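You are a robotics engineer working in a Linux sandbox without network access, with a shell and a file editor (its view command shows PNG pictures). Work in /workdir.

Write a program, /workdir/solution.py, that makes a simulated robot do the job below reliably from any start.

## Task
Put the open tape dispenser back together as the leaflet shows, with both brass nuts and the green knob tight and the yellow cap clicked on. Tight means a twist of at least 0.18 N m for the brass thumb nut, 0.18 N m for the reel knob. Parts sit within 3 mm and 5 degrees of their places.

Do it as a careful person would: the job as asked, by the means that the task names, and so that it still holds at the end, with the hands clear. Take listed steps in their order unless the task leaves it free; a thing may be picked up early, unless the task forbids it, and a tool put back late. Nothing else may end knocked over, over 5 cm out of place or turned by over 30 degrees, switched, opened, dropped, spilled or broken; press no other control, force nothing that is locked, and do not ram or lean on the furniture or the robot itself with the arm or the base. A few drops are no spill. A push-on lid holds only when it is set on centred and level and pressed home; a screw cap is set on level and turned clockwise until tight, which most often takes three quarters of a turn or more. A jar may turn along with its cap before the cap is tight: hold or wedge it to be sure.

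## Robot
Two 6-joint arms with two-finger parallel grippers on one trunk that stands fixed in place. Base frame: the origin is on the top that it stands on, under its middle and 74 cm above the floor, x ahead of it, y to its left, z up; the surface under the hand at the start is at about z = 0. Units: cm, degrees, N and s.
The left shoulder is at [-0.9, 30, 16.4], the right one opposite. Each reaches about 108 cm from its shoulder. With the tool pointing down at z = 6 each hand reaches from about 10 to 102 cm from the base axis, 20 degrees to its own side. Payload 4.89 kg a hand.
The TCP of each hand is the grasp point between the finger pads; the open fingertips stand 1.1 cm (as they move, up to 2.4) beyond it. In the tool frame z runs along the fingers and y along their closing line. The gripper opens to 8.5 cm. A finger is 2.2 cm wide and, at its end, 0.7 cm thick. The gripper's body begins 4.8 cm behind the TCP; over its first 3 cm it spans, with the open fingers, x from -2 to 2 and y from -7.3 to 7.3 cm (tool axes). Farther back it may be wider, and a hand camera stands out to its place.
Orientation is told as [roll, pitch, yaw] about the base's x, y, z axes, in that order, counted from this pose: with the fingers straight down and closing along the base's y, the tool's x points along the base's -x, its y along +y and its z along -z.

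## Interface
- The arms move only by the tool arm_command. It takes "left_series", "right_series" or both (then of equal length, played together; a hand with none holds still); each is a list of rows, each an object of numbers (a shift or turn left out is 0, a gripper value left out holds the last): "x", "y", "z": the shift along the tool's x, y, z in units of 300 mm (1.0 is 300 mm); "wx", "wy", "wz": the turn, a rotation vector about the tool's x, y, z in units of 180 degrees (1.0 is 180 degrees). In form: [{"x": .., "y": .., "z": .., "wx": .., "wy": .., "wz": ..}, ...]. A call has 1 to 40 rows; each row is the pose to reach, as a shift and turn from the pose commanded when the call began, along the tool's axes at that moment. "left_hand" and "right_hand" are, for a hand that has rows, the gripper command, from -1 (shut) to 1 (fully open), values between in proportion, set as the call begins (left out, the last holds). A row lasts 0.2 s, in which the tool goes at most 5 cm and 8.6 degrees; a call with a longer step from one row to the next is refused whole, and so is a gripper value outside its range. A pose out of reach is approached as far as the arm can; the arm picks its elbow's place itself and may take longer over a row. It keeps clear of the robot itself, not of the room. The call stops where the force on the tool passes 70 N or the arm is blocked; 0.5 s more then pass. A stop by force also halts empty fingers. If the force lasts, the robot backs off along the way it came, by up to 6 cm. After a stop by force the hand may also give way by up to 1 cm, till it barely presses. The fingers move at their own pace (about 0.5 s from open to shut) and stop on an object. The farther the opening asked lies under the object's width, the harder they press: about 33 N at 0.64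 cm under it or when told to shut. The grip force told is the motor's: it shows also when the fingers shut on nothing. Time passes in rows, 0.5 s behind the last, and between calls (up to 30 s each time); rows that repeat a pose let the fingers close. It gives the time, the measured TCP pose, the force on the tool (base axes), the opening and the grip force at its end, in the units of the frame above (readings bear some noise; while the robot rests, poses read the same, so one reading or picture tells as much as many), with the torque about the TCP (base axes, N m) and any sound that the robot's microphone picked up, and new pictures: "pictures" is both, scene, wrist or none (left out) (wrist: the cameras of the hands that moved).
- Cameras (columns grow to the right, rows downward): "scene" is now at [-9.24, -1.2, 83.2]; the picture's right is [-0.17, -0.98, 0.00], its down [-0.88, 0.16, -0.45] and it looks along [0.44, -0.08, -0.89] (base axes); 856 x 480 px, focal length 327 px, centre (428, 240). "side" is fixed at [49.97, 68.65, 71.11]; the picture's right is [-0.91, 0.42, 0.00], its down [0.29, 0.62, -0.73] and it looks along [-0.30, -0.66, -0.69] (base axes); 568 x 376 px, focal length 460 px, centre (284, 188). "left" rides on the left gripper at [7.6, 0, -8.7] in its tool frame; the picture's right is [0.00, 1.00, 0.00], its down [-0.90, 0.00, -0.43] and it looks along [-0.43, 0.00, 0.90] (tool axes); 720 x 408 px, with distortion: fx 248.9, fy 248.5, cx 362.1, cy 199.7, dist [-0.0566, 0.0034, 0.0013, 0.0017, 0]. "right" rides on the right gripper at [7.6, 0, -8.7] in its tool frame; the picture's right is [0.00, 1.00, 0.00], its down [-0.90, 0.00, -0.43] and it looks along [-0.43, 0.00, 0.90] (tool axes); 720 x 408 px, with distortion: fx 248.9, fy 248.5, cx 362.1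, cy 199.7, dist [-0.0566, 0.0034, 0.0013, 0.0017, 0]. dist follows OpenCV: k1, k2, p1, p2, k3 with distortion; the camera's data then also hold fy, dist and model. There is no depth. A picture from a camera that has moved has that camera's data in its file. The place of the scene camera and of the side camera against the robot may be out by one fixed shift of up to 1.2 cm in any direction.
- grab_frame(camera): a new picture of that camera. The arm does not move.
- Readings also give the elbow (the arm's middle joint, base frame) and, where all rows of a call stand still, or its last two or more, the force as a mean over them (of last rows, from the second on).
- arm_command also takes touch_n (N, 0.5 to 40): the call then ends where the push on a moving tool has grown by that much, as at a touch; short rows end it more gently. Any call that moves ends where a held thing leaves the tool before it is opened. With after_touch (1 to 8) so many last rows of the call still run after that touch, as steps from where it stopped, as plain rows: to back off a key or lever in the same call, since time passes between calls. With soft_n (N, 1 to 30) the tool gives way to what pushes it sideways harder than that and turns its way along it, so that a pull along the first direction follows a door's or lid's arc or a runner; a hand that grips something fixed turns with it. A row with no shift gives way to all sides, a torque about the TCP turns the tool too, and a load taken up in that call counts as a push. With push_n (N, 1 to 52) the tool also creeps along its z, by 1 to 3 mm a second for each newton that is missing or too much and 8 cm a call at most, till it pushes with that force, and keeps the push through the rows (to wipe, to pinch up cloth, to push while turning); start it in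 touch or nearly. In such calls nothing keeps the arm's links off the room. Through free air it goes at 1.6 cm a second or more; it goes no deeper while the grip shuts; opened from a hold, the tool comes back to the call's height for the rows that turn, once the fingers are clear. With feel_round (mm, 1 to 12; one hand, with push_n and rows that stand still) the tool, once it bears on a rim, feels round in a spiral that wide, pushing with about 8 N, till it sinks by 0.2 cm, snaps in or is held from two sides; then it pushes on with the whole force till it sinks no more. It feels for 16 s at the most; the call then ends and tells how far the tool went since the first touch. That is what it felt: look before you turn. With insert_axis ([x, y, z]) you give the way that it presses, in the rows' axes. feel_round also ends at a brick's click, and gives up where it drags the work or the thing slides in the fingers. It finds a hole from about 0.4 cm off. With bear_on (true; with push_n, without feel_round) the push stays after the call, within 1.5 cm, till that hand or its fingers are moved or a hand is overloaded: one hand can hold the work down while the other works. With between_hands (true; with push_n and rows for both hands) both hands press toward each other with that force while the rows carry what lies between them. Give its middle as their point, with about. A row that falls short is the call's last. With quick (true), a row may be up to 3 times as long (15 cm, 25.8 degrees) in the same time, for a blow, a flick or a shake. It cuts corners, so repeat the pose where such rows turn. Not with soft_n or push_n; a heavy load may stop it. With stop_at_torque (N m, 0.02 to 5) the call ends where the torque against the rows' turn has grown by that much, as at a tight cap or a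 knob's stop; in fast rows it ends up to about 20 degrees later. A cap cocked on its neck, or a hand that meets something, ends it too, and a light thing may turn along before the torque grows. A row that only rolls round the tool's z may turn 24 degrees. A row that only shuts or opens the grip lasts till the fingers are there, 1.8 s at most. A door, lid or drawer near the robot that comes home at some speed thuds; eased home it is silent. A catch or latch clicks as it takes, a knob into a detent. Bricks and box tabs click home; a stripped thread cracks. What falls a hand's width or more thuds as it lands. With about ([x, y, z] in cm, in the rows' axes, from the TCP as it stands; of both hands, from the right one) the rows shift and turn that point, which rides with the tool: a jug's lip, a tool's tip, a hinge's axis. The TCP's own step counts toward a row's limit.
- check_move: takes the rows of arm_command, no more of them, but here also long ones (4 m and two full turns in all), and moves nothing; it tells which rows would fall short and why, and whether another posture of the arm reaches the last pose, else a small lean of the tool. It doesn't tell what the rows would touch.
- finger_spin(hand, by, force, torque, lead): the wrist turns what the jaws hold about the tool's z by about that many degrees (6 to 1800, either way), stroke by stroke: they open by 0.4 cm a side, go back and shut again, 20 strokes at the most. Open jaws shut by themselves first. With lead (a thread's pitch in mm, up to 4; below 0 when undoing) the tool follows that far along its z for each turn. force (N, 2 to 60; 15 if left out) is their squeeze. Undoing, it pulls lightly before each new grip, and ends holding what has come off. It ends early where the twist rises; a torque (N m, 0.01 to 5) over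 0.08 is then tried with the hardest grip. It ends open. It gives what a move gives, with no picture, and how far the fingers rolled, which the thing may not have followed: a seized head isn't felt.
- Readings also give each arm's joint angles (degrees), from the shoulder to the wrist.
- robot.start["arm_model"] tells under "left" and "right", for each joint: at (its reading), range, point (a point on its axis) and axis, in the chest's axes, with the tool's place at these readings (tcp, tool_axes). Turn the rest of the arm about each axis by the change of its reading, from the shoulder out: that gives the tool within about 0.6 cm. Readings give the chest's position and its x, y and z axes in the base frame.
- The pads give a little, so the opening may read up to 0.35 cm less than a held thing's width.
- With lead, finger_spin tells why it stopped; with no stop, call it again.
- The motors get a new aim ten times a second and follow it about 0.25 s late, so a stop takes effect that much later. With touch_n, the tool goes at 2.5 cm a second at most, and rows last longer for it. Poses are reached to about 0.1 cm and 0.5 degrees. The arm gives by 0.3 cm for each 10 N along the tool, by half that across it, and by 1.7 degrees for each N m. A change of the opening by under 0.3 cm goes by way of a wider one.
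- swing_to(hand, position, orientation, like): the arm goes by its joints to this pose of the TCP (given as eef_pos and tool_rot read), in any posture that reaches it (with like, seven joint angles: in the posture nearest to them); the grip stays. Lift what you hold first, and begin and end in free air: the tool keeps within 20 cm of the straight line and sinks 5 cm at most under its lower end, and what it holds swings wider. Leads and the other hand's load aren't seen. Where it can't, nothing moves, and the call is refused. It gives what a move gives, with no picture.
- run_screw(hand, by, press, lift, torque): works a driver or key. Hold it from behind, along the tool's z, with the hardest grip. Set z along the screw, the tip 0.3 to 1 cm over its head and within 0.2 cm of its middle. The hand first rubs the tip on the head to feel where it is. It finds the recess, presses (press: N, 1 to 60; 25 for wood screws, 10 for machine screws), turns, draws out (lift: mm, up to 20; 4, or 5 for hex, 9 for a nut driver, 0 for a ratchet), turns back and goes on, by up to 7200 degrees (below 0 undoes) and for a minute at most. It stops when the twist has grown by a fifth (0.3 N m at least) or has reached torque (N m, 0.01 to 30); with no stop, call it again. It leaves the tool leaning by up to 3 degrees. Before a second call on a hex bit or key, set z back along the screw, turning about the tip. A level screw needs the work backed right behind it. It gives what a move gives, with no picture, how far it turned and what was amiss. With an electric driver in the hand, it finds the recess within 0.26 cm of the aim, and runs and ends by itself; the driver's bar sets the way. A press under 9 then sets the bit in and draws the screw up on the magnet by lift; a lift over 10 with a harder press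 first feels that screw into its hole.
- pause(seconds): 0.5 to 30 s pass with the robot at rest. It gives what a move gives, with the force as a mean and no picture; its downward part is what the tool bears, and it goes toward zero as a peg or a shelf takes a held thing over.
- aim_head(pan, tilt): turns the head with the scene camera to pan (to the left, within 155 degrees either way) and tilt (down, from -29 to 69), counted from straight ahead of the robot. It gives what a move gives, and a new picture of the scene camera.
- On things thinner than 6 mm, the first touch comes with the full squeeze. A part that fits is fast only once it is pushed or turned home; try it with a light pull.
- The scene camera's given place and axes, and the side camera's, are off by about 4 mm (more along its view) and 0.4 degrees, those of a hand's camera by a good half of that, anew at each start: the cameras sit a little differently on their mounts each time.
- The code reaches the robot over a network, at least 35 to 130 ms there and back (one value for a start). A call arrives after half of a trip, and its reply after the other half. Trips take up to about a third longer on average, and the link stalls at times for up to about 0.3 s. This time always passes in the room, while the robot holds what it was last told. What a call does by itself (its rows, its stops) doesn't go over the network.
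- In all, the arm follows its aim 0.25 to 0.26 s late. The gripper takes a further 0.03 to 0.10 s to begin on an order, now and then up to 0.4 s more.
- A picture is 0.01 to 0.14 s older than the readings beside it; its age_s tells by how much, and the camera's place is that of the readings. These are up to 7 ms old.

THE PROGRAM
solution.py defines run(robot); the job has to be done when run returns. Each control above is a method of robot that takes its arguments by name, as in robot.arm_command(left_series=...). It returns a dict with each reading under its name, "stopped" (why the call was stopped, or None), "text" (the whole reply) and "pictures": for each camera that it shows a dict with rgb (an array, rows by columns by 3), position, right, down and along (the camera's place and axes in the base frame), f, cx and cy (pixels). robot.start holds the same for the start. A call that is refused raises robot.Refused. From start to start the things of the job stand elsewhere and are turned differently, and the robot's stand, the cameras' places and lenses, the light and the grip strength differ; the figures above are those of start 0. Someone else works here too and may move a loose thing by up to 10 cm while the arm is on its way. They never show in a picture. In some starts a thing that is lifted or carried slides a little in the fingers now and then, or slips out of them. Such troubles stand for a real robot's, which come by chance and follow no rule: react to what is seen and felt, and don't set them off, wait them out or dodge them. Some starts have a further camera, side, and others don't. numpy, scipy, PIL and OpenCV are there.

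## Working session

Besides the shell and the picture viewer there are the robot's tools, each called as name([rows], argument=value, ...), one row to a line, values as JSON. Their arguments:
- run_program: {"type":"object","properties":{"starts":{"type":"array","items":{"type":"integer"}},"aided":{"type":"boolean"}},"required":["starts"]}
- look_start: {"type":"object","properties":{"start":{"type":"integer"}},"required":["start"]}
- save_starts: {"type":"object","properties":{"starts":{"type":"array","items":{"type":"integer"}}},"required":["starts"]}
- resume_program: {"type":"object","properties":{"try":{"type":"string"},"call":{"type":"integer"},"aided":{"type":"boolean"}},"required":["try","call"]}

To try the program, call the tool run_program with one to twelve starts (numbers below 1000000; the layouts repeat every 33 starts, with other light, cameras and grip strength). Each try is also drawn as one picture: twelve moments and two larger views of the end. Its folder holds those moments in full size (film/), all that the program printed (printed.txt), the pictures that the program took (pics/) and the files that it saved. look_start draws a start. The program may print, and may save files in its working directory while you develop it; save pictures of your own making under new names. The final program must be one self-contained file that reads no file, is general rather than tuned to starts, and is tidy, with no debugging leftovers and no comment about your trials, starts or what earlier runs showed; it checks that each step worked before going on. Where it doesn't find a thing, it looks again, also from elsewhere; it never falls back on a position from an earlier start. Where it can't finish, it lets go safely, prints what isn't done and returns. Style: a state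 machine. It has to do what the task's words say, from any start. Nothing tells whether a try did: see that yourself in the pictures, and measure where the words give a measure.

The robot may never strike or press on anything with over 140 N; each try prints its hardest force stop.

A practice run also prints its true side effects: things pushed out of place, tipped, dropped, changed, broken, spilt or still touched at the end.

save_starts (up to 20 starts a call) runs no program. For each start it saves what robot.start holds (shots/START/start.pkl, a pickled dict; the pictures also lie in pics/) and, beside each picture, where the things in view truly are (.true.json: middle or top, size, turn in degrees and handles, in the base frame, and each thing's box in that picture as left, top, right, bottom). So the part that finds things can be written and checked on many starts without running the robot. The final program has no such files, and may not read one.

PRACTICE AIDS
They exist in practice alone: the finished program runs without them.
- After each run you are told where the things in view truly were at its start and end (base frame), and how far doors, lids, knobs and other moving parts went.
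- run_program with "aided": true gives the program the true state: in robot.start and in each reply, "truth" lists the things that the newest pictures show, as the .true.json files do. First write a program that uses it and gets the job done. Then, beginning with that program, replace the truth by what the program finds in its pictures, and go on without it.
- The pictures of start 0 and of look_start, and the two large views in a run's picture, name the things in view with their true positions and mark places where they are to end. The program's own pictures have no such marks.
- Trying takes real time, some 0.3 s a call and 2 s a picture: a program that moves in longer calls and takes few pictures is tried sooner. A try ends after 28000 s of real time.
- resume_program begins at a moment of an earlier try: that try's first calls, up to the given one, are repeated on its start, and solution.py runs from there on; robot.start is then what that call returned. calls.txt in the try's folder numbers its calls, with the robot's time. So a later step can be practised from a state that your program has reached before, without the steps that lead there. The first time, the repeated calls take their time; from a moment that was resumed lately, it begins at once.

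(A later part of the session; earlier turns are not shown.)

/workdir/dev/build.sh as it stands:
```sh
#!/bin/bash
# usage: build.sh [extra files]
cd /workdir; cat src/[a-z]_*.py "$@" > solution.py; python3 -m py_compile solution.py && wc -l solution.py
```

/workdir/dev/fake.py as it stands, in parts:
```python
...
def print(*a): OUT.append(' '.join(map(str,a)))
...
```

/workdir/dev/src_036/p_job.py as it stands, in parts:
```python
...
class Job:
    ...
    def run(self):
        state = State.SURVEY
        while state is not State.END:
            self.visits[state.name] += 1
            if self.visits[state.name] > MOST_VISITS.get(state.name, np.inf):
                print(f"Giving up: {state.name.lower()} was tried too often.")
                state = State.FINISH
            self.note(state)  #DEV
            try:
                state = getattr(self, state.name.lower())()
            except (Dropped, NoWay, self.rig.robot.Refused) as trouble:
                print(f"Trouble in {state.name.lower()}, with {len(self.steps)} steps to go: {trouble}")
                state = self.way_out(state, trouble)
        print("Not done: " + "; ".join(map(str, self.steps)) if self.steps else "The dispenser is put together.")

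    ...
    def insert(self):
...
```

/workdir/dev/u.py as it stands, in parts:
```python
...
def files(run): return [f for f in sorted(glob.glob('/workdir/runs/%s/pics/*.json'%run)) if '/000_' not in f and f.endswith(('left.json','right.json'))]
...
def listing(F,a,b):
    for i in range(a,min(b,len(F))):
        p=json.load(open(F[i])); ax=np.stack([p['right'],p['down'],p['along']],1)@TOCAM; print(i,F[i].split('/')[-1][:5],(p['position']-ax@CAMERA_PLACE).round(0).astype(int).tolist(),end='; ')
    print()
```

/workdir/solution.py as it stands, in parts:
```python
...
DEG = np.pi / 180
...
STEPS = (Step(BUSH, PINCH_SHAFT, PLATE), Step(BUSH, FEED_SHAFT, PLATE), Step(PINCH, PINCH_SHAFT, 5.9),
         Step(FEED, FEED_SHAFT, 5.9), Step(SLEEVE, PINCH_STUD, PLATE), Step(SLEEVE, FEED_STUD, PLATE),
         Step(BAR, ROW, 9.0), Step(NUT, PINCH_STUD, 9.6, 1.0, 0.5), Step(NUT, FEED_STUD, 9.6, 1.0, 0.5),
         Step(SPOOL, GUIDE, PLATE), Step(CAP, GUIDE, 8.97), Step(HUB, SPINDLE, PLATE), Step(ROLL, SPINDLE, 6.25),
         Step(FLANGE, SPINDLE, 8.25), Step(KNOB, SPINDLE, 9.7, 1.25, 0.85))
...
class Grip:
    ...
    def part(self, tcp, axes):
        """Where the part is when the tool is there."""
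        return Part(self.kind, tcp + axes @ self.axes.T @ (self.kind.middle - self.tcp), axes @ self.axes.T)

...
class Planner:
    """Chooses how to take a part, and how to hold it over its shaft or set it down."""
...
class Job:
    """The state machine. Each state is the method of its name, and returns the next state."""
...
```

```bash
cd /workdir; ls runs/036_start151 runs/036_start151/film; head -5 runs/036_start151/calls.txt; grep -n -i "left the\|stop" runs/036_start151/calls.txt | head; cat dev/u.py
```

```text
runs/036_start151:
calls.txt
film
film.png
pics
printed.txt
solution.py

runs/036_start151/film:
00_0s.png
01_20s.png
02_68s.png
03_108s.png
04_153s.png
05_196s.png
06_289s.png
07_378s.png
08_478s.png
09_695s.png
10_1047s.png
11_1229s.png
1 1.3 s aim_head
2 2.6 s arm_command
3 5.7 s arm_command
4 9.1 s arm_command
5 9.1 s grab_frame
# views of unaided runs without the recorder
import sys,json,glob; sys.path.insert(0,'/workdir/dev')
from r8 import *
import lib
TOCAM=np.array([[0,1,0],[-0.903,0,-0.43],[-0.43,0,0.903]])
def files(run): return [f for f in sorted(glob.glob('/workdir/runs/%s/pics/*.json'%run)) if '/000_' not in f and f.endswith(('left.json','right.json'))]
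def uview(f,M,w=0.6):
    p=json.load(open(f)); p['rgb']=cv2.imread(f[:-4]+'png')[...,::-1].copy(); h=f.split('_')[-1][:-5]
    ax=Rotation.from_matrix(np.stack([p['right'],p['down'],p['along']],1)@TOCAM).as_matrix(); tcp=p['position']-ax@CAMERA_PLACE
    v=View(h,p,M[h],w,np.vstack([HEAD_POLE+[0,0,0,1.5],*arm_balls(h,stance_of(h,tcp,ax))[:2]])); v.tcp,v.ax,v.n=tcp,ax,f.split('/')[-1][:3]; return v
def uscene(run,done=0):
    F=files(run); M={h:np.zeros(6) for h in HANDS}; V=[uview(f,M) for f in F[:18]]; S=Scene(); S.case=find_case(CASE,V[:10]); S.fixtures=find_fixtures(V[:10],S.case)
    for h in HANDS: adjust([S.case],[v for v in V[10:] if v.hand==h],(12,8,5,3,2,1.5,1.5),calibrate=[h])
    for st in STEPS[:done]: S.add_to_case(st)
    return S,F,M
def listing(F,a,b):
    for i in range(a,min(b,len(F))):
        p=json.load(open(F[i])); ax=np.stack([p['right'],p['down'],p['along']],1)@TOCAM; print(i,F[i].split('/')[-1][:5],(p['position']-ax@CAMERA_PLACE).round(0).astype(int).tolist(),end='; ')
    print()
```

View /workdir/runs/036_start152/film.png

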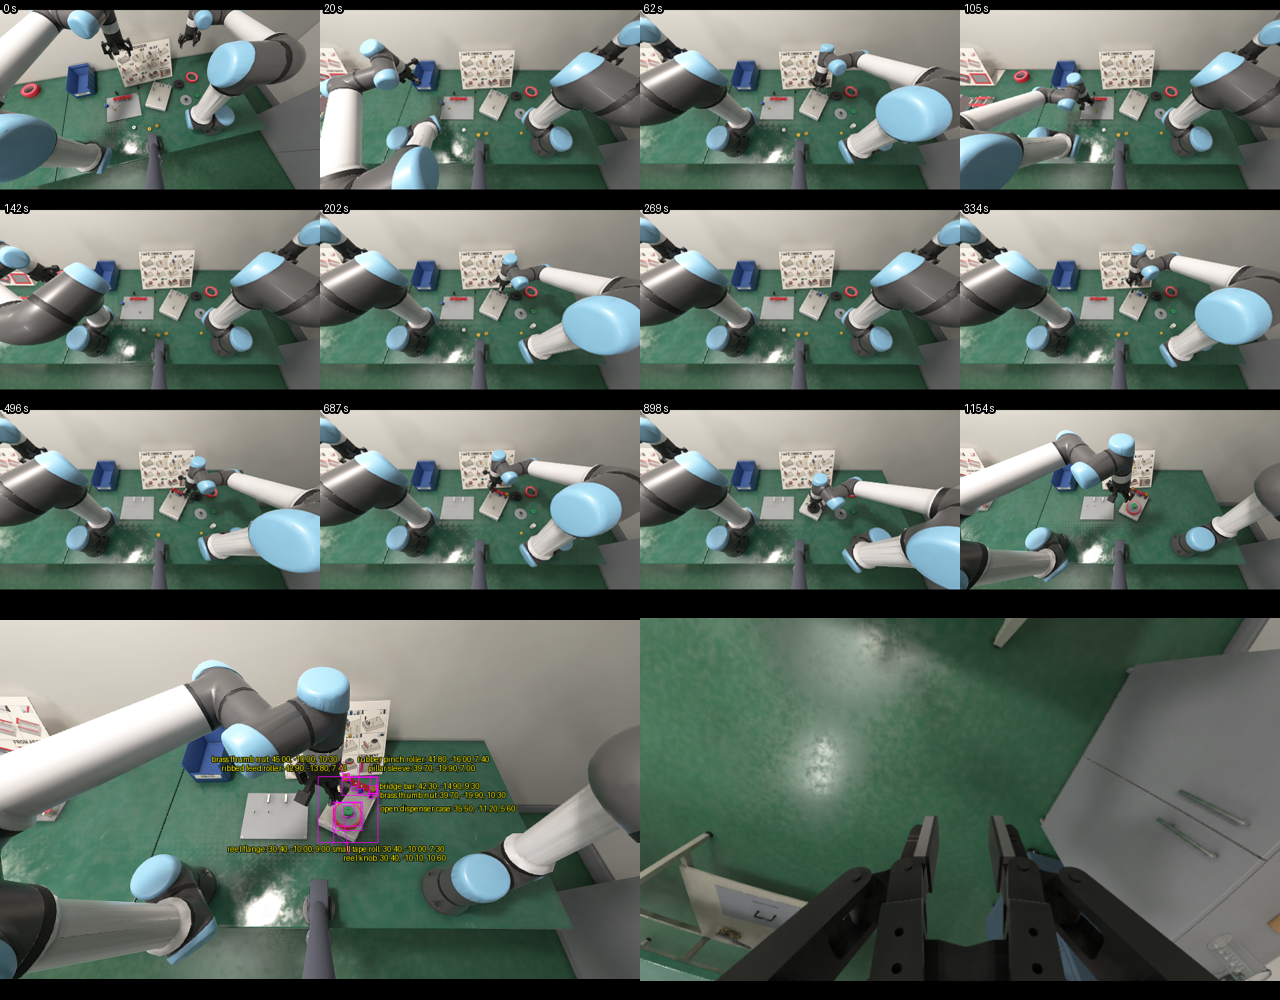

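```bash
cd /workdir; ls runs/036_start152/pics | tail -8; python - <<'E'
import cv2,glob,numpy as np
ims=[]
for n in range(150,162):
    f=sorted(glob.glob(f'/workdir/runs/036_start{n}/pics/*.png'))[-1]
    im=cv2.imread(f); im=cv2.resize(im[:330,120:600],(480,330)); cv2.putText(im,str(n),(5,20),0,0.7,(0,255,255),2); ims.append(im)
cv2.imwrite('/tmp/m.png',np.vstack([np.hstack(ims[i:i+4]) for i in (0,4,8)]))
E
```

```text
367_left.json
367_left.png
371_left.json
371_left.png
373_left.json
373_left.png
388_left.json
388_left.png
```

View /tmp/m.png

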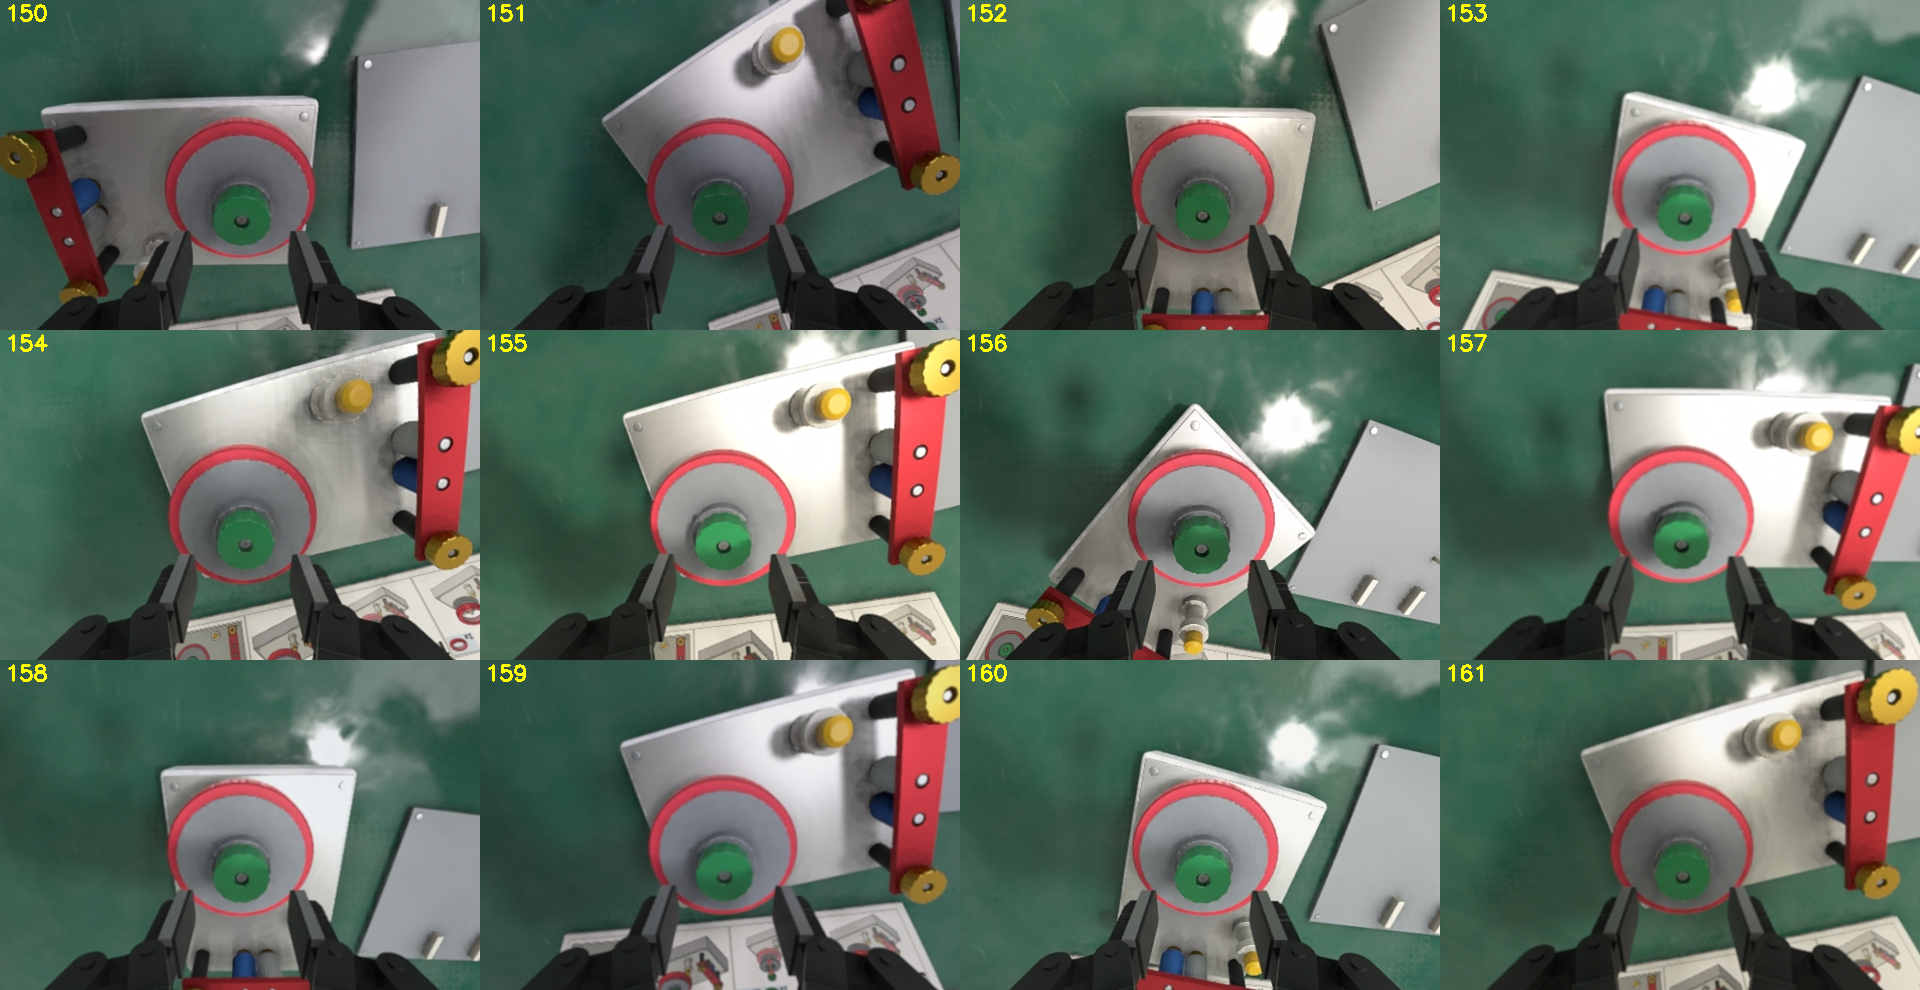

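```bash
cd /workdir; python - <<'E'
import cv2,glob,numpy as np
F=sorted(glob.glob('/workdir/runs/036_start152/pics/*.png'))[-12:]
ims=[]
for f in F:
    im=cv2.imread(f); im=cv2.resize(im,(480,272)); cv2.putText(im,f.split('/')[-1][:5],(5,20),0,0.7,(0,255,255),2); ims.append(im)
cv2.imwrite('/tmp/m.png',np.vstack([np.hstack(ims[i:i+4]) for i in (0,4,8)]))
E
grep -h "Trouble" runs/0[23]*/printed.txt | sort | uniq -c | sort -rn | head -30; for r in runs/0[23]*; do t=$(grep -h "left the fingers" $r/printed.txt | sed 's/Trouble in //; s/: a part.*//' | tr '\n' ';'); [ -n "$t" ] && echo $r $t; done
```

```text
      3 Trouble in align, with 12 steps to go: a part left the fingers
      2 Trouble in align, with 7 steps to go: a part left the fingers
      1 Trouble in approach, with 12 steps to go: out of reach
      1 Trouble in align, with 4 steps to go: a part left the fingers
      1 Trouble in align, with 3 steps to go: a part left the fingers
      1 Trouble in align, with 1 steps to go: a part left the fingers
runs/026_start21 The thumb nut left the fingers.;The thumb nut left the fingers.;The thumb nut left the fingers.;
runs/027_start17 The bush left the fingers.;
runs/029_start18 The bridge bar left the fingers.;The bridge bar left the fingers.;
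runs/029_start26 The tape roll left the fingers.;
runs/030_start61 The thumb nut left the fingers.;
runs/031_start82 The tape roll left the fingers.;
runs/031_start88 The bridge bar left the fingers.;The bridge bar left the fingers.;
runs/031_start89 The tape roll left the fingers.;
runs/032_start105 The bush left the fingers.;
runs/032_start115 The reel hub left the fingers.;
runs/032_start117 The sleeve left the fingers.;
runs/033_start115 The reel hub left the fingers.;
runs/034_start115 align, with 4 steps to go;
runs/035_start132 align, with 7 steps to go;
runs/035_start145 align, with 7 steps to go;
runs/036_start151 align, with 12 steps to go;
runs/036_start153 align, with 12 steps to go;
runs/036_start158 align, with 12 steps to go;align, with 3 steps to go;align, with 1 steps to go;
```

View /tmp/m.png

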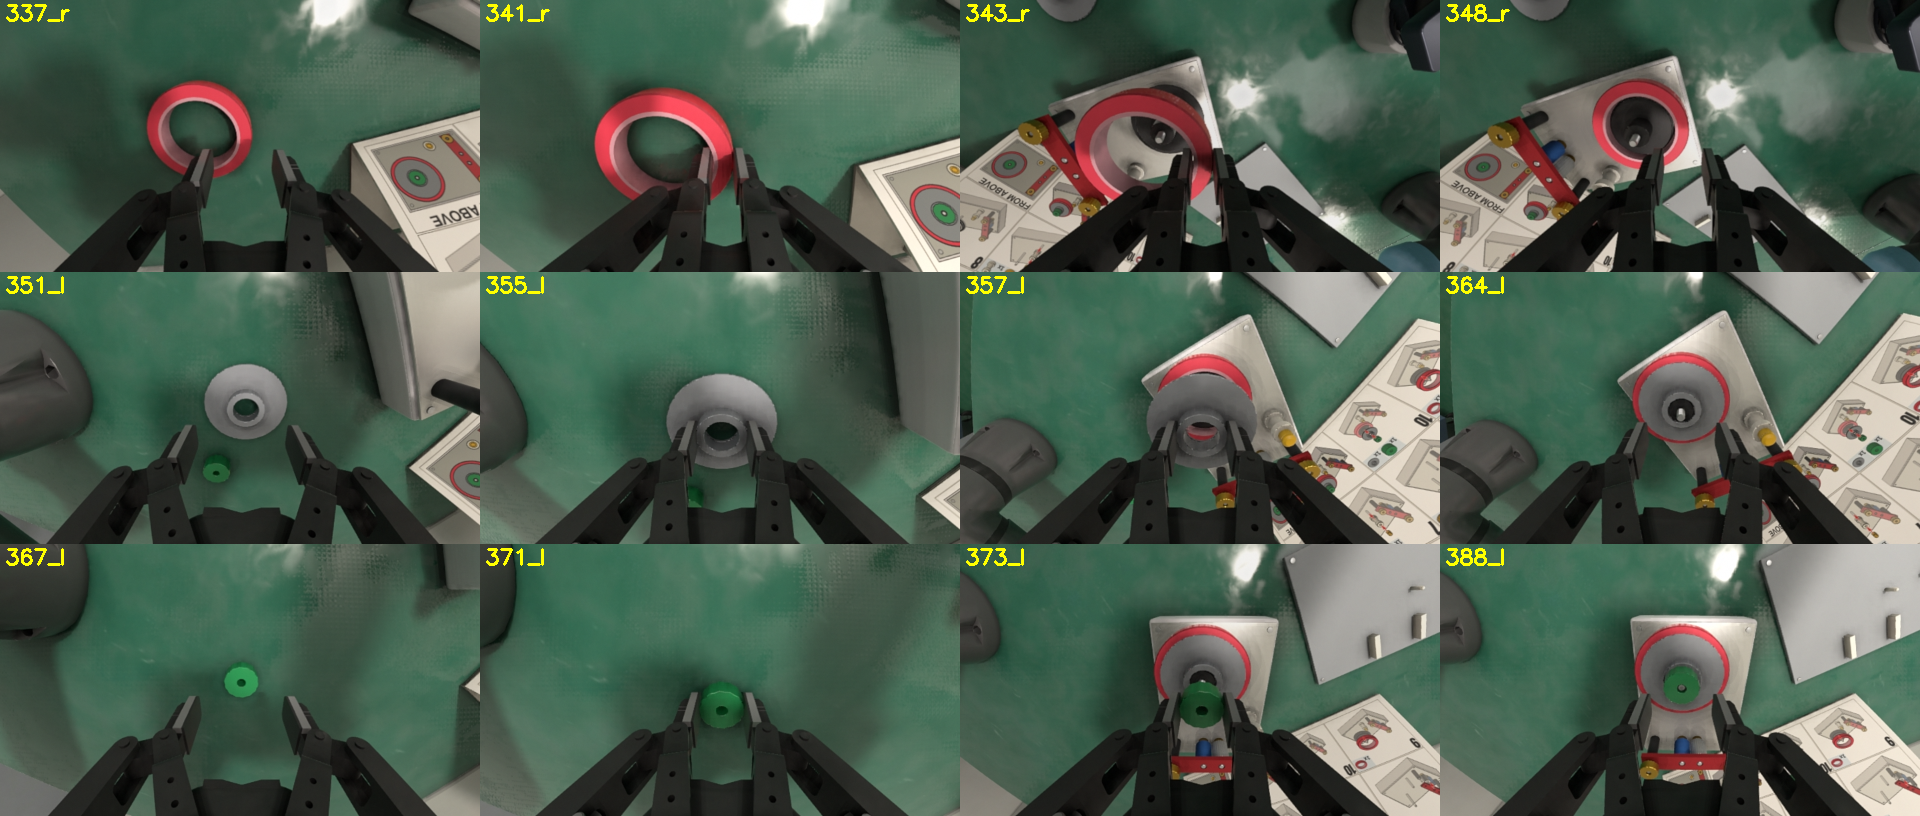

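```bash
cd /workdir; python - <<'E'
import sys; sys.path.insert(0,'dev')
from u import *
for r in ('036_start151','036_start153','036_start158'):
    F=files(r); print(r); listing(F,26,56)
E
```

```text
036_start151
26 095_r [20, 24, 9]; 27 100_r [20, 24, 4]; 28 102_r [24, 9, 16]; 29 108_r [24, 9, 16]; 30 112_l [36, 47, 8]; 31 117_l [36, 47, 3]; 32 124_l [28, 14, 28]; 33 126_l [34, 17, 32]; 34 128_l [47, 25, 33]; 35 131_l [38, 58, 27]; 36 133_l [38, 38, 27]; 37 136_r [28, -14, 28]; 38 139_r [34, -17, 32]; 39 141_r [47, -25, 33]; 40 143_r [38, -58, 27]; 41 145_r [38, -38, 27]; 42 149_l [34, 38, 9]; 43 151_l [37, 44, 12]; 44 154_l [31, 51, 10]; 45 156_l [34, 46, 12]; 46 158_l [36, 45, 8]; 47 161_l [34, 38, 10]; 48 163_l [37, 45, 12]; 49 165_l [31, 51, 10]; 50 167_l [34, 46, 12]; 51 170_l [29, 12, 28]; 52 172_l [35, 15, 32]; 53 174_l [49, 23, 33]; 54 176_l [36, 59, 27]; 55 178_l [36, 39, 27]; 
036_start153
26 086_r [27, -8, 8]; 27 090_r [27, -8, 3]; 28 093_r [49, -2, 15]; 29 102_r [49, -2, 16]; 30 106_l [49, 12, 8]; 31 112_l [50, 11, 3]; 32 115_l [49, -4, 16]; 33 121_l [49, -4, 16]; 34 124_l [33, 42, 8]; 35 130_l [34, 41, 3]; 36 137_l [28, 14, 28]; 37 139_l [34, 17, 32]; 38 141_l [47, 25, 33]; 39 144_l [38, 58, 27]; 40 146_l [38, 38, 27]; 41 149_r [28, -14, 28]; 42 152_r [34, -17, 32]; 43 154_r [47, -25, 33]; 44 156_r [38, -58, 27]; 45 158_r [38, -38, 27]; 46 162_l [31, 34, 9]; 47 164_l [34, 40, 12]; 48 166_l [36, 48, 9]; 49 169_l [31, 42, 12]; 50 171_l [33, 40, 8]; 51 177_l [33, 40, 3]; 52 184_l [36, 48, 8]; 53 190_l [36, 47, 3]; 54 192_l [49, -2, 16]; 55 198_l [49, -2, 16]; 
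036_start158
26 087_l [35, 2, 16]; 27 089_l [41, 8, 11]; 28 092_l [44, 16, 16]; 29 094_l [38, 9, 11]; 30 097_l [40, 8, 8]; 31 103_l [39, 8, 3]; 32 110_l [16, 8, 8]; 33 115_l [16, 8, 3]; 34 117_l [40, -4, 15]; 35 123_l [40, -4, 16]; 36 125_l [39, 43, 8]; 37 130_l [39, 43, 3]; 38 132_l [40, -6, 16]; 39 139_l [40, -6, 16]; 40 143_r [18, 31, 8]; 41 147_l [14, 24, 10]; 42 149_l [22, 28, 11]; 43 151_l [24, 33, 10]; 44 153_l [19, 30, 19]; 45 156_l [28, 14, 28]; 46 158_l [34, 17, 32]; 47 160_l [47, 25, 33]; 48 162_l [38, 58, 27]; 49 164_l [38, 38, 27]; 50 168_r [28, -14, 28]; 51 170_r [34, -17, 32]; 52 172_r [47, -25, 33]; 53 174_r [38, -58, 27]; 54 176_r [38, -38, 27]; 55 180_l [9, 29, 8]; 
```

```bash
cd /workdir; cat > dev/m2.py <<'E'
import sys,glob,cv2,numpy as np
def files(run): return [f for f in sorted(glob.glob('/workdir/runs/%s/pics/*.png'%run)) if '/000_' not in f and f.endswith(('left.png','right.png'))]
ims=[]
for a in sys.argv[1:]:
    r,idx=a.split(':'); F=files(r)
    for i in idx.split(','):
        f=F[int(i)]; im=cv2.resize(cv2.imread(f),(480,272),interpolation=cv2.INTER_AREA); cv2.putText(im,r[9:]+' '+i+' '+f.split('/')[-1][:5],(5,20),0,0.6,(0,255,255),2); ims.append(im)
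while len(ims)%4: ims.append(0*ims[0])
cv2.imwrite('/tmp/m.png',np.vstack([np.hstack(ims[i:i+4]) for i in range(0,len(ims),4)]))
E
python dev/m2.py 036_start151:30,31,42,43,44,45,46,47 036_start153:34,35,46,50,51,52,53,54; python - <<'E'
import sys; sys.path.insert(0,'dev')
from u import *
for r in ('036_start151','036_start158'):
    F=files(r); print(r); listing(F,56,90)
E
```

```text
036_start151
56 182_r [29, -12, 28]; 57 184_r [35, -15, 32]; 58 186_r [49, -23, 33]; 59 188_r [36, -59, 27]; 60 190_r [36, -39, 27]; 61 194_l [33, 33, 9]; 62 196_l [38, 39, 12]; 63 198_l [42, 44, 10]; 64 201_l [36, 40, 12]; 65 203_l [37, 39, 8]; 66 209_l [37, 39, 3]; 67 211_l [22, 9, 16]; 68 219_l [22, 9, 16]; 69 221_l [36, 14, 8]; 70 227_l [36, 14, 4]; 71 229_l [28, 9, 17]; 72 237_l [28, 9, 16]; 73 239_l [41, 25, 8]; 74 245_l [41, 25, 4]; 75 247_l [17, 8, 17]; 76 256_l [17, 9, 16]; 77 259_r [31, 32, 8]; 78 264_r [31, 32, 4]; 79 267_r [23, 9, 15]; 80 275_r [23, 9, 16]; 81 278_l [39, 8, 8]; 82 284_l [39, 8, 3]; 83 286_l [28, 9, 16]; 84 306_l [29, 9, 16]; 85 308_l [36, -3, 8]; 86 312_l [36, -3, 3]; 87 314_l [17, 9, 16]; 88 330_l [17, 9, 16]; 89 332_l [14, -16, 8]; 
036_start158
56 184_l [9, 29, 3]; 57 191_l [16, 12, 8]; 58 195_l [16, 12, 3]; 59 200_l [29, 12, 28]; 60 203_l [35, 15, 32]; 61 205_l [48, 23, 33]; 62 207_l [35, 59, 27]; 63 209_l [36, 39, 27]; 64 212_r [29, -12, 28]; 65 214_r [35, -15, 32]; 66 217_r [49, -23, 33]; 67 219_r [36, -59, 27]; 68 221_r [36, -39, 27]; 69 225_l [9, 0, 9]; 70 227_l [12, 6, 12]; 71 229_l [14, 13, 10]; 72 232_l [10, 8, 12]; 73 234_l [11, 7, 8]; 74 238_l [11, 7, 3]; 75 240_l [40, -3, 16]; 76 245_l [40, -4, 16]; 77 248_l [35, -5, 16]; 78 250_l [40, -3, 18]; 79 252_l [45, -2, 16]; 80 254_l [40, -2, 17]; 81 258_r [24, 38, 9]; 82 262_r [24, 38, 4]; 83 264_r [40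, -10, 17]; 84 271_r [41, -10, 16]; 85 276_l [48, 1, 8]; 86 280_l [48, 1, 4]; 87 282_l [40, 1, 17]; 88 288_l [40, 1, 16]; 89 290_l [41, 22, 8]; 
```

View /tmp/m.png

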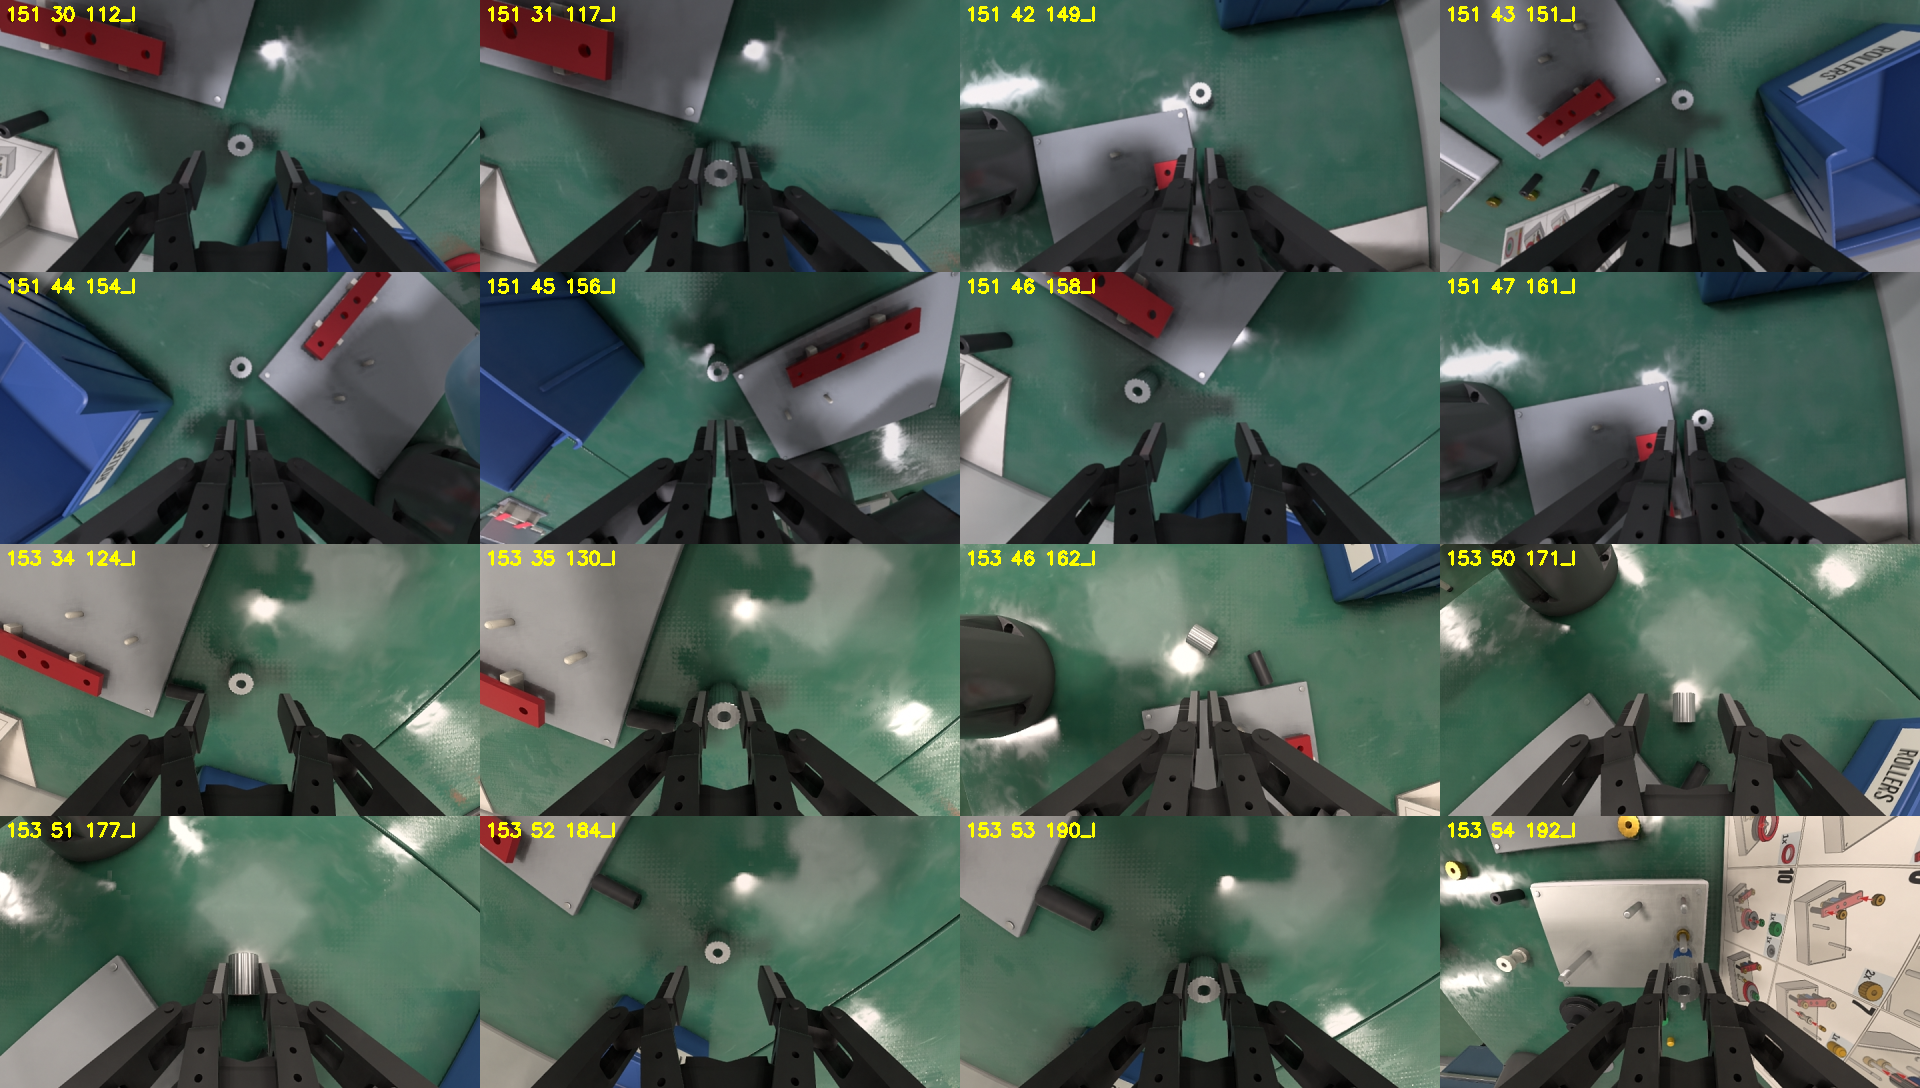

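```bash
cd /workdir; cp solution.py dev/solution_036.py; cat > dev/t17.py <<'E'
def run(robot):
    global SKEWS
    j=Job(robot); j.steps=[STEPS[i] for i in (0,1,4,5,6,7)]
    sg,ag=Planner.straight_grip,Planner.any_grip; normal=SKEWS; done=set()
    def straight_grip(s,part,step):
        return None if not j.visits['DRAG'] else sg(s,part,step)
    def any_grip(s,part):
        global SKEWS
        if not j.visits['DRAG']: return None
        SKEWS=np.array([75])*DEG if not j.visits['SET_DOWN'] and part.kind.rolls and part.tipped else normal
        return ag(s,part)
    Planner.straight_grip,Planner.any_grip=straight_grip,any_grip
    j.run()
E
dev/build.sh dev/rec.py dev/t17.py
```

```text
1861 solution.py
```

resume_program(try="036_start150", call=1, aided=true)

```text
start 150: the program crashed; ended at 312 s after 222 calls; force stops 0; side effects: none; picture: runs/037_start150/film.png
truly, at the start (base frame, cm): open dispenser case middle [32.8, -1.5, 5.6], turned 82.0 degrees; pillar sleeve middle [45.1, 27.6, 2.0], turned 18.0 degrees; brass bush middle [48.4, 23.8, 0.5], turned 35.0 degrees; pillar sleeve middle [28.8, 41.5, 0.7], turned -176.0 degrees; ribbed feed roller middle [18.2, 44.4, 1.5], turned -166.0 degrees; rubber pinch roller middle [35.8, 22.2, 2.3], turned 48.0 degrees; bridge bar middle [40.7, 27.0, 2.3], turned 0.0 degrees; guide spool middle [46.9, 8.6, 2.0], turned 4.0 degrees; reel hub middle [36.2, -19.5, 2.3], turned -89.0 degrees; small tape roll middle [40.2, -32.6, 1.0], turned 106.0 degrees; reel flange middle [25.8, -32.4, 0.8], turned 27.0 degrees; brass thumb nut middle [28.5, 25.2, 1.6], turned 169.0 degrees; brass thumb nut middle [13.5, 25.2, 0.8], turned 43.0 degrees; shaft cap middle [13.1, -9.4,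 0.7], turned 178.0 degrees; reel knob middle [16.9, -1.3, 0.8], turned 162.0 degrees; dispenser leaflet middle [62.9, 0.3, 13.3], turned -85.0 degrees
truly, at the end (base frame, cm): open dispenser case middle [32.8, -1.4, 5.6], turned 81.0 degrees; brass bush middle [14.7, 35.2, 0.5], turned 64.0 degrees; pillar sleeve middle [45.1, 27.6, 2.0], turned 18.0 degrees; brass bush middle [30.4, -9.0, 5.5], turned 14.0 degrees; pillar sleeve middle [28.8, 41.5, 0.7], turned -176.0 degrees; ribbed feed roller middle [18.2, 44.4, 1.5], turned -166.0 degrees; rubber pinch roller middle [35.8, 22.2, 2.3], turned 48.0 degrees; bridge bar middle [40.7, 27.0, 2.3], turned 0.0 degrees; guide spool middle [46.9, 8.6, 2.0], turned 4.0 degrees; reel hub middle [36.2, -19.5, 2.3], turned -89.0 degrees; small tape roll middle [40.2, -32.6, 1.0], turned 106.0 degrees; reel flange middle [25.8, -32.4, 0.8], turned 27.0 degrees; brass thumb nut middle [28.5, 25.2, 1.6], turned 169.0 degrees; brass thumb nut middle [13.5, 25.2, 0.8], turned 43.0 degrees; shaft cap middle [13.1, -9.4, 0.7], turned 178.0 degrees; reel knob middle [16.9, -1.3, 0.8], turned 162.0 degrees
No room to grip the bush.
No room to grip the bush.
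No room to grip the bush.
No room to grip the bush.
Traceback (most recent call last):
  File "solution.py", line 1861, in run
    j.run()
    ~~~~~^^
  File "solution.py", line 1404, in run
    state = getattr(self, state.name.lower())()
  File "solution.py", line 1541, in survey
    case = find_case(CASE if first else scene.case.shape, views)
  File "solution.py", line 647, in find_case
    return find_flat(shape, CASE_RIM, Plan(views, CASE_RIM), views, np.arange(0, 180, 3) * DEG, 4, (0.0, np.pi))
                                      ~~~~^^^^^^^^^^^^^^^^^
  File "solution.py", line 615, in __init__
    self.colour = np.take_along_axis(np.sort(layers, axis=0), middle, 0).mean(0) * (self.count > 0)[..., None]
                  ~~~~~~~~~~~~~~~~~~^^^^^^^^^^^^^^^^^^^^^^^^^^^^^^^^^^^^
IndexError: index 0 is out of bounds for axis 0 with size 0
```

```bash
cd /workdir; cp dev/solution_036.py solution.py; grep -n "^##\|^#\|^[A-Z]" runs/037_start150/log.txt | cut -c1-150 | tail -60; grep -n -A16 "DRAG" runs/037_start150/log.txt | cut -c1-260
```

```text
1:## 0 0 SURVEY bush on the pinch shaft
45:# survey case [32.82 -1.54  0.  ] 0.53
46:## 42 85 CHOOSE bush on the pinch shaft
47:## 42 85 APPROACH bush on the pinch shaft
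48:No room to grip the bush.
49:## 42 85 INSPECT bush on the pinch shaft
58:# inspect 4 [48.36 23.8   0.45] 0.0 0.84
59:## 50 109 APPROACH bush on the pinch shaft
60:No room to grip the bush.
61:## 50 109 DRAG bush on the pinch shaft
67:## 55 125 INSPECT bush on the pinch shaft
76:# inspect 4 [50.32 24.82  0.45] 0.0 0.84
77:## 63 142 APPROACH bush on the pinch shaft
80:# approach True [50.28 24.82  0.45] [-0.04 -0.    0.  ] 0.62
81:## 65 147 GRASP bush on the pinch shaft
88:# grip [-0.06 -0.01 -0.  ] 0.1 0.59
89:## 71 153 ALIGN bush on the pinch shaft
92:# grip [-0.   -0.   -0.03] 0.36 0.41
93:# case [ 0.03 -0.06  0.  ] 0.0 0.68
94:## 73 157 INSERT bush on the pinch shaft
97:# engage [ 0.03  0.01 10.24]
100:# inserted 5.06 5.0
103:## 79 173 CHECK bush on the pinch shaft
105:# case [-0.05  0.12  0.  ] 0.48 0.69
106:# check 1 5.0 5.0 0.5
107:## 80 173 CHOOSE bush on the feed shaft
108:## 80 173 APPROACH bush on the feed shaft
109:No room to grip the bush.
110:## 80 173 INSPECT bush on the feed shaft
119:# inspect 4 [15.92 35.02  0.45] 0.0 0.63
120:## 88 189 APPROACH bush on the feed shaft
121:No room to grip the bush.
122:## 88 189 DRAG bush on the feed shaft
128:## 93 204 INSPECT bush on the feed shaft
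238:# inspect 0 [11.72 34.12  0.45] 0.0 -0.4
239:## 202 296 SURVEY bush on the feed shaft
61:## 50 109 DRAG bush on the pinch shaft
62-  115.7 l n27 {'left_hand': -1.0} -> [48.38 24.04  4.8 ] [0.2, 0.0, 0.2] F[-0.7 -0.2  0.3] T[-0.01  0.02  0.  ] w0.00 g27 
63-  118.8 l n14 {'touch_n': 3} -> [48.32 23.6   3.3 ] [0.2, 0.0, 0.2] F[0.  0.8 0.9] T[ 0.01 -0.03 -0.01] w0.00 g28 ["stopped in row 13 (left hand): the force on the tool changed by as much as was asked; the commanded pose now lies on the row's line, as far a
64-  122.1 l n14 {'push_n': 5} -> [51.36 25.31  3.28] [0.2, 0.0, 0.2] F[-1.3  0.1  3.7] T[-0.01  0.05  0.03] w0.00 g24 
65-  123.5 l n4 {'left_hand': -1.0} -> [51.36 25.31  3.27] [0.2, 0.0, 0.2] F[ 0.  -0.9  3.9] T[0.01 0.03 0.01] w0.00 g23 
66-  125.1 l n5 {} -> [51.55 25.46 15.79] [0.2, -0.1, 0.2] F[-0.5 -0.5  0.6] T[0.03 0.   0.01] w0.00 g27 
67-## 55 125 INSPECT bush on the pinch shaft
68-  129.5 l n19 {'left_hand': -0.86} -> [45.89 17.52 15.28] [0.2, 24.8, -120.0] F[0.1 0.1 0.1] T[ 0.02 -0.04  0.04] w0.59 g0 
69-view 22 left true [50.3, 24.8, 0.5] tilt 0 off(tool) [ 0.04  0.13 -0.04]
70-  133.6 l n17 {'left_hand': -0.86} -> [51.43 24.5  11.14] [-0.2, -10.2, -30.2] F[-0.4 -0.4 -0.4] T[0.03 0.04 0.01] w0.59 g0 
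71-view 23 left true [50.3, 24.8, 0.5] tilt 0 off(tool) [-0.14  0.02 -0.03]
72-  137.8 l n17 {'left_hand': -0.86} -> [54.35 32.2  15.38] [-0.3, 25.3, 59.8] F[-0.2 -0.2  0.4] T[0.03 0.01 0.01] w0.59 g0 
73-view 24 left true [50.3, 24.8, 0.5] tilt 0 off(tool) [ 0.   -0.13 -0.05]
74-  141.5 l n15 {'left_hand': -0.86} -> [49.19 26.08 11.07] [0.0, -9.9, 129.7] F[0.6 0.4 0. ] T[0.   0.02 0.05] w0.59 g0 
75-view 25 left true [50.3, 24.8, 0.5] tilt 0 off(tool) [ 0.11 -0.07 -0.07]
76-# inspect 4 [50.32 24.82  0.45] 0.0 0.84
77-## 63 142 APPROACH bush on the pinch shaft
--
122:## 88 189 DRAG bush on the feed shaft
123-  196.8 l n32 {'left_hand': -1.0} -> [16.62 34.43  4.75] [0.1, 46.1, -44.9] F[-0.1  0.7 -0.8] T[-0.03  0.    0.01] w0.00 g27 
124-  199.9 l n14 {'touch_n': 3} -> [16.66 34.21  3.33] [0.2, 46.1, -44.9] F[-0.1  0.8  0.8] T[-0.03  0.04  0.01] w0.00 g24 ["stopped in row 13 (left hand): the force on the tool changed by as much as was asked; the commanded pose now lies on the row's line, a
125-  202.1 l n14 {'push_n': 5} -> [14.97 34.22  3.36] [0.3, 46.0, -44.8] F[ 1.7 -0.6  5.2] T[0.03 0.   0.  ] w0.00 g23 ["left hand out of reach, approached as far as the arm can: row 8 (row 8: the arm would meet the robot's body; short by 0.3 cm and 0.0 degre
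126-  203.4 l n4 {'left_hand': -1.0} -> [14.94 34.23  3.36] [0.3, 46.0, -44.8] F[0.9 0.1 3.5] T[ 0.06  0.02 -0.01] w0.00 g24 
127-  204.2 l n5 {} -> [14.94 34.23  3.36] [0.3, 46.1, -44.8] F[ 0.8 -0.2  3.3] T[ 0.02 -0.02  0.  ] w0.00 g24 ["left hand out of reach, approached as far as the arm can: row 1 (row 1: the arm would meet the robot's body; short by 4.2 cm and 0.0 degrees)"]
128-## 93 204 INSPECT bush on the feed shaft
129-  205.5 l n17 {'left_hand': -0.86} -> [14.9  34.19  3.31] [0.3, 46.1, -44.9] F[-0.2 -0.5 -0.3] T[0.02 0.01 0.01] w0.54 g0 ["left hand out of reach, approached as far as the arm can: row 1 (row 1: the arm would meet the robot's body; short by 4.1 cm and 0.0
130-  206.3 l n15 {'left_hand': -0.86} -> [14.9  34.19  3.31] [0.3, 46.1, -44.9] F[-0.7  0.  -0.4] T[-0.02  0.01  0.03] w0.54 g0 ["left hand out of reach, approached as far as the arm can: row 1 (row 1: the arm would meet the robot's body; short by 4.0 cm and 
131-  207.1 l n12 {'left_hand': -0.86} -> [14.9  34.19  3.31] [0.3, 46.1, -44.9] F[-0.3  0.6  0.5] T[ 0.03 -0.02 -0.02] w0.54 g0 ["left hand out of reach, approached as far as the arm can: row 1 (row 1: the arm would meet the robot's body; short by 3.9 cm and 
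132-  207.9 l n10 {'left_hand': -0.86} -> [14.9  34.19  3.31] [0.3, 46.1, -44.9] F[-0.3 -0.8 -0.9] T[0.   0.   0.01] w0.54 g0 ["left hand out of reach, approached as far as the arm can: row 1 (row 1: the arm would meet the robot's body; short by 3.9 cm and 0.0
133-  208.7 l n15 {'left_hand': -0.86} -> [14.9  34.19  3.31] [0.3, 46.1, -44.9] F[-0.8  0.  -0.5] T[-0.04 -0.02  0.05] w0.54 g0 ["left hand out of reach, approached as far as the arm can: row 1 (row 1: the arm would meet the robot's body; short by 4.0 cm and 
134-  209.5 l n13 {'left_hand': -0.86} -> [14.9  34.19  3.31] [0.3, 46.1, -44.9] F[ 0.4  0.3 -0.2] T[-0.02 -0.01  0.03] w0.54 g0 ["left hand out of reach, approached as far as the arm can: row 1 (row 1: the arm would meet the robot's body; short by 4.0 cm and 
135-  210.2 l n17 {'left_hand': -0.86} -> [14.9  34.19  3.31] [0.3, 46.1, -44.9] F[ 0.6 -0.1  0. ] T[-0.02  0.01  0.02] w0.54 g0 ["left hand out of reach, approached as far as the arm can: row 1 (row 1: the arm would meet the robot's body; short by 3.8 cm and 
136-  211.0 l n13 {'left_hand': -0.86} -> [14.9  34.19  3.31] [0.3, 46.1, -44.9] F[ 0.1  0.  -0.1] T[-0.02 -0.03 -0.01] w0.54 g0 ["left hand out of reach, approached as far as the arm can: row 1 (row 1: the arm would meet the robot's body; short by 4.0 cm and 
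137-  211.8 l n18 {'left_hand': -0.86} -> [14.9  34.19  3.31] [0.3, 46.1, -44.9] F[-0.2  0.  -0.4] T[ 0.02  0.01 -0.03] w0.54 g0 ["left hand out of reach, approached as far as the arm can: row 1 (row 1: the arm would meet the robot's body; short by 4.0 cm and 
138-  212.6 l n10 {'left_hand': -0.86} -> [14.9  34.19  3.31] [0.3, 46.1, -44.9] F[0.9 0.5 0. ] T[-0.03 -0.01 -0.02] w0.54 g0 ["left hand out of reach, approached as far as the arm can: row 1 (row 1: the arm would meet the robot's body; short by 4.0 cm and 0.0
```

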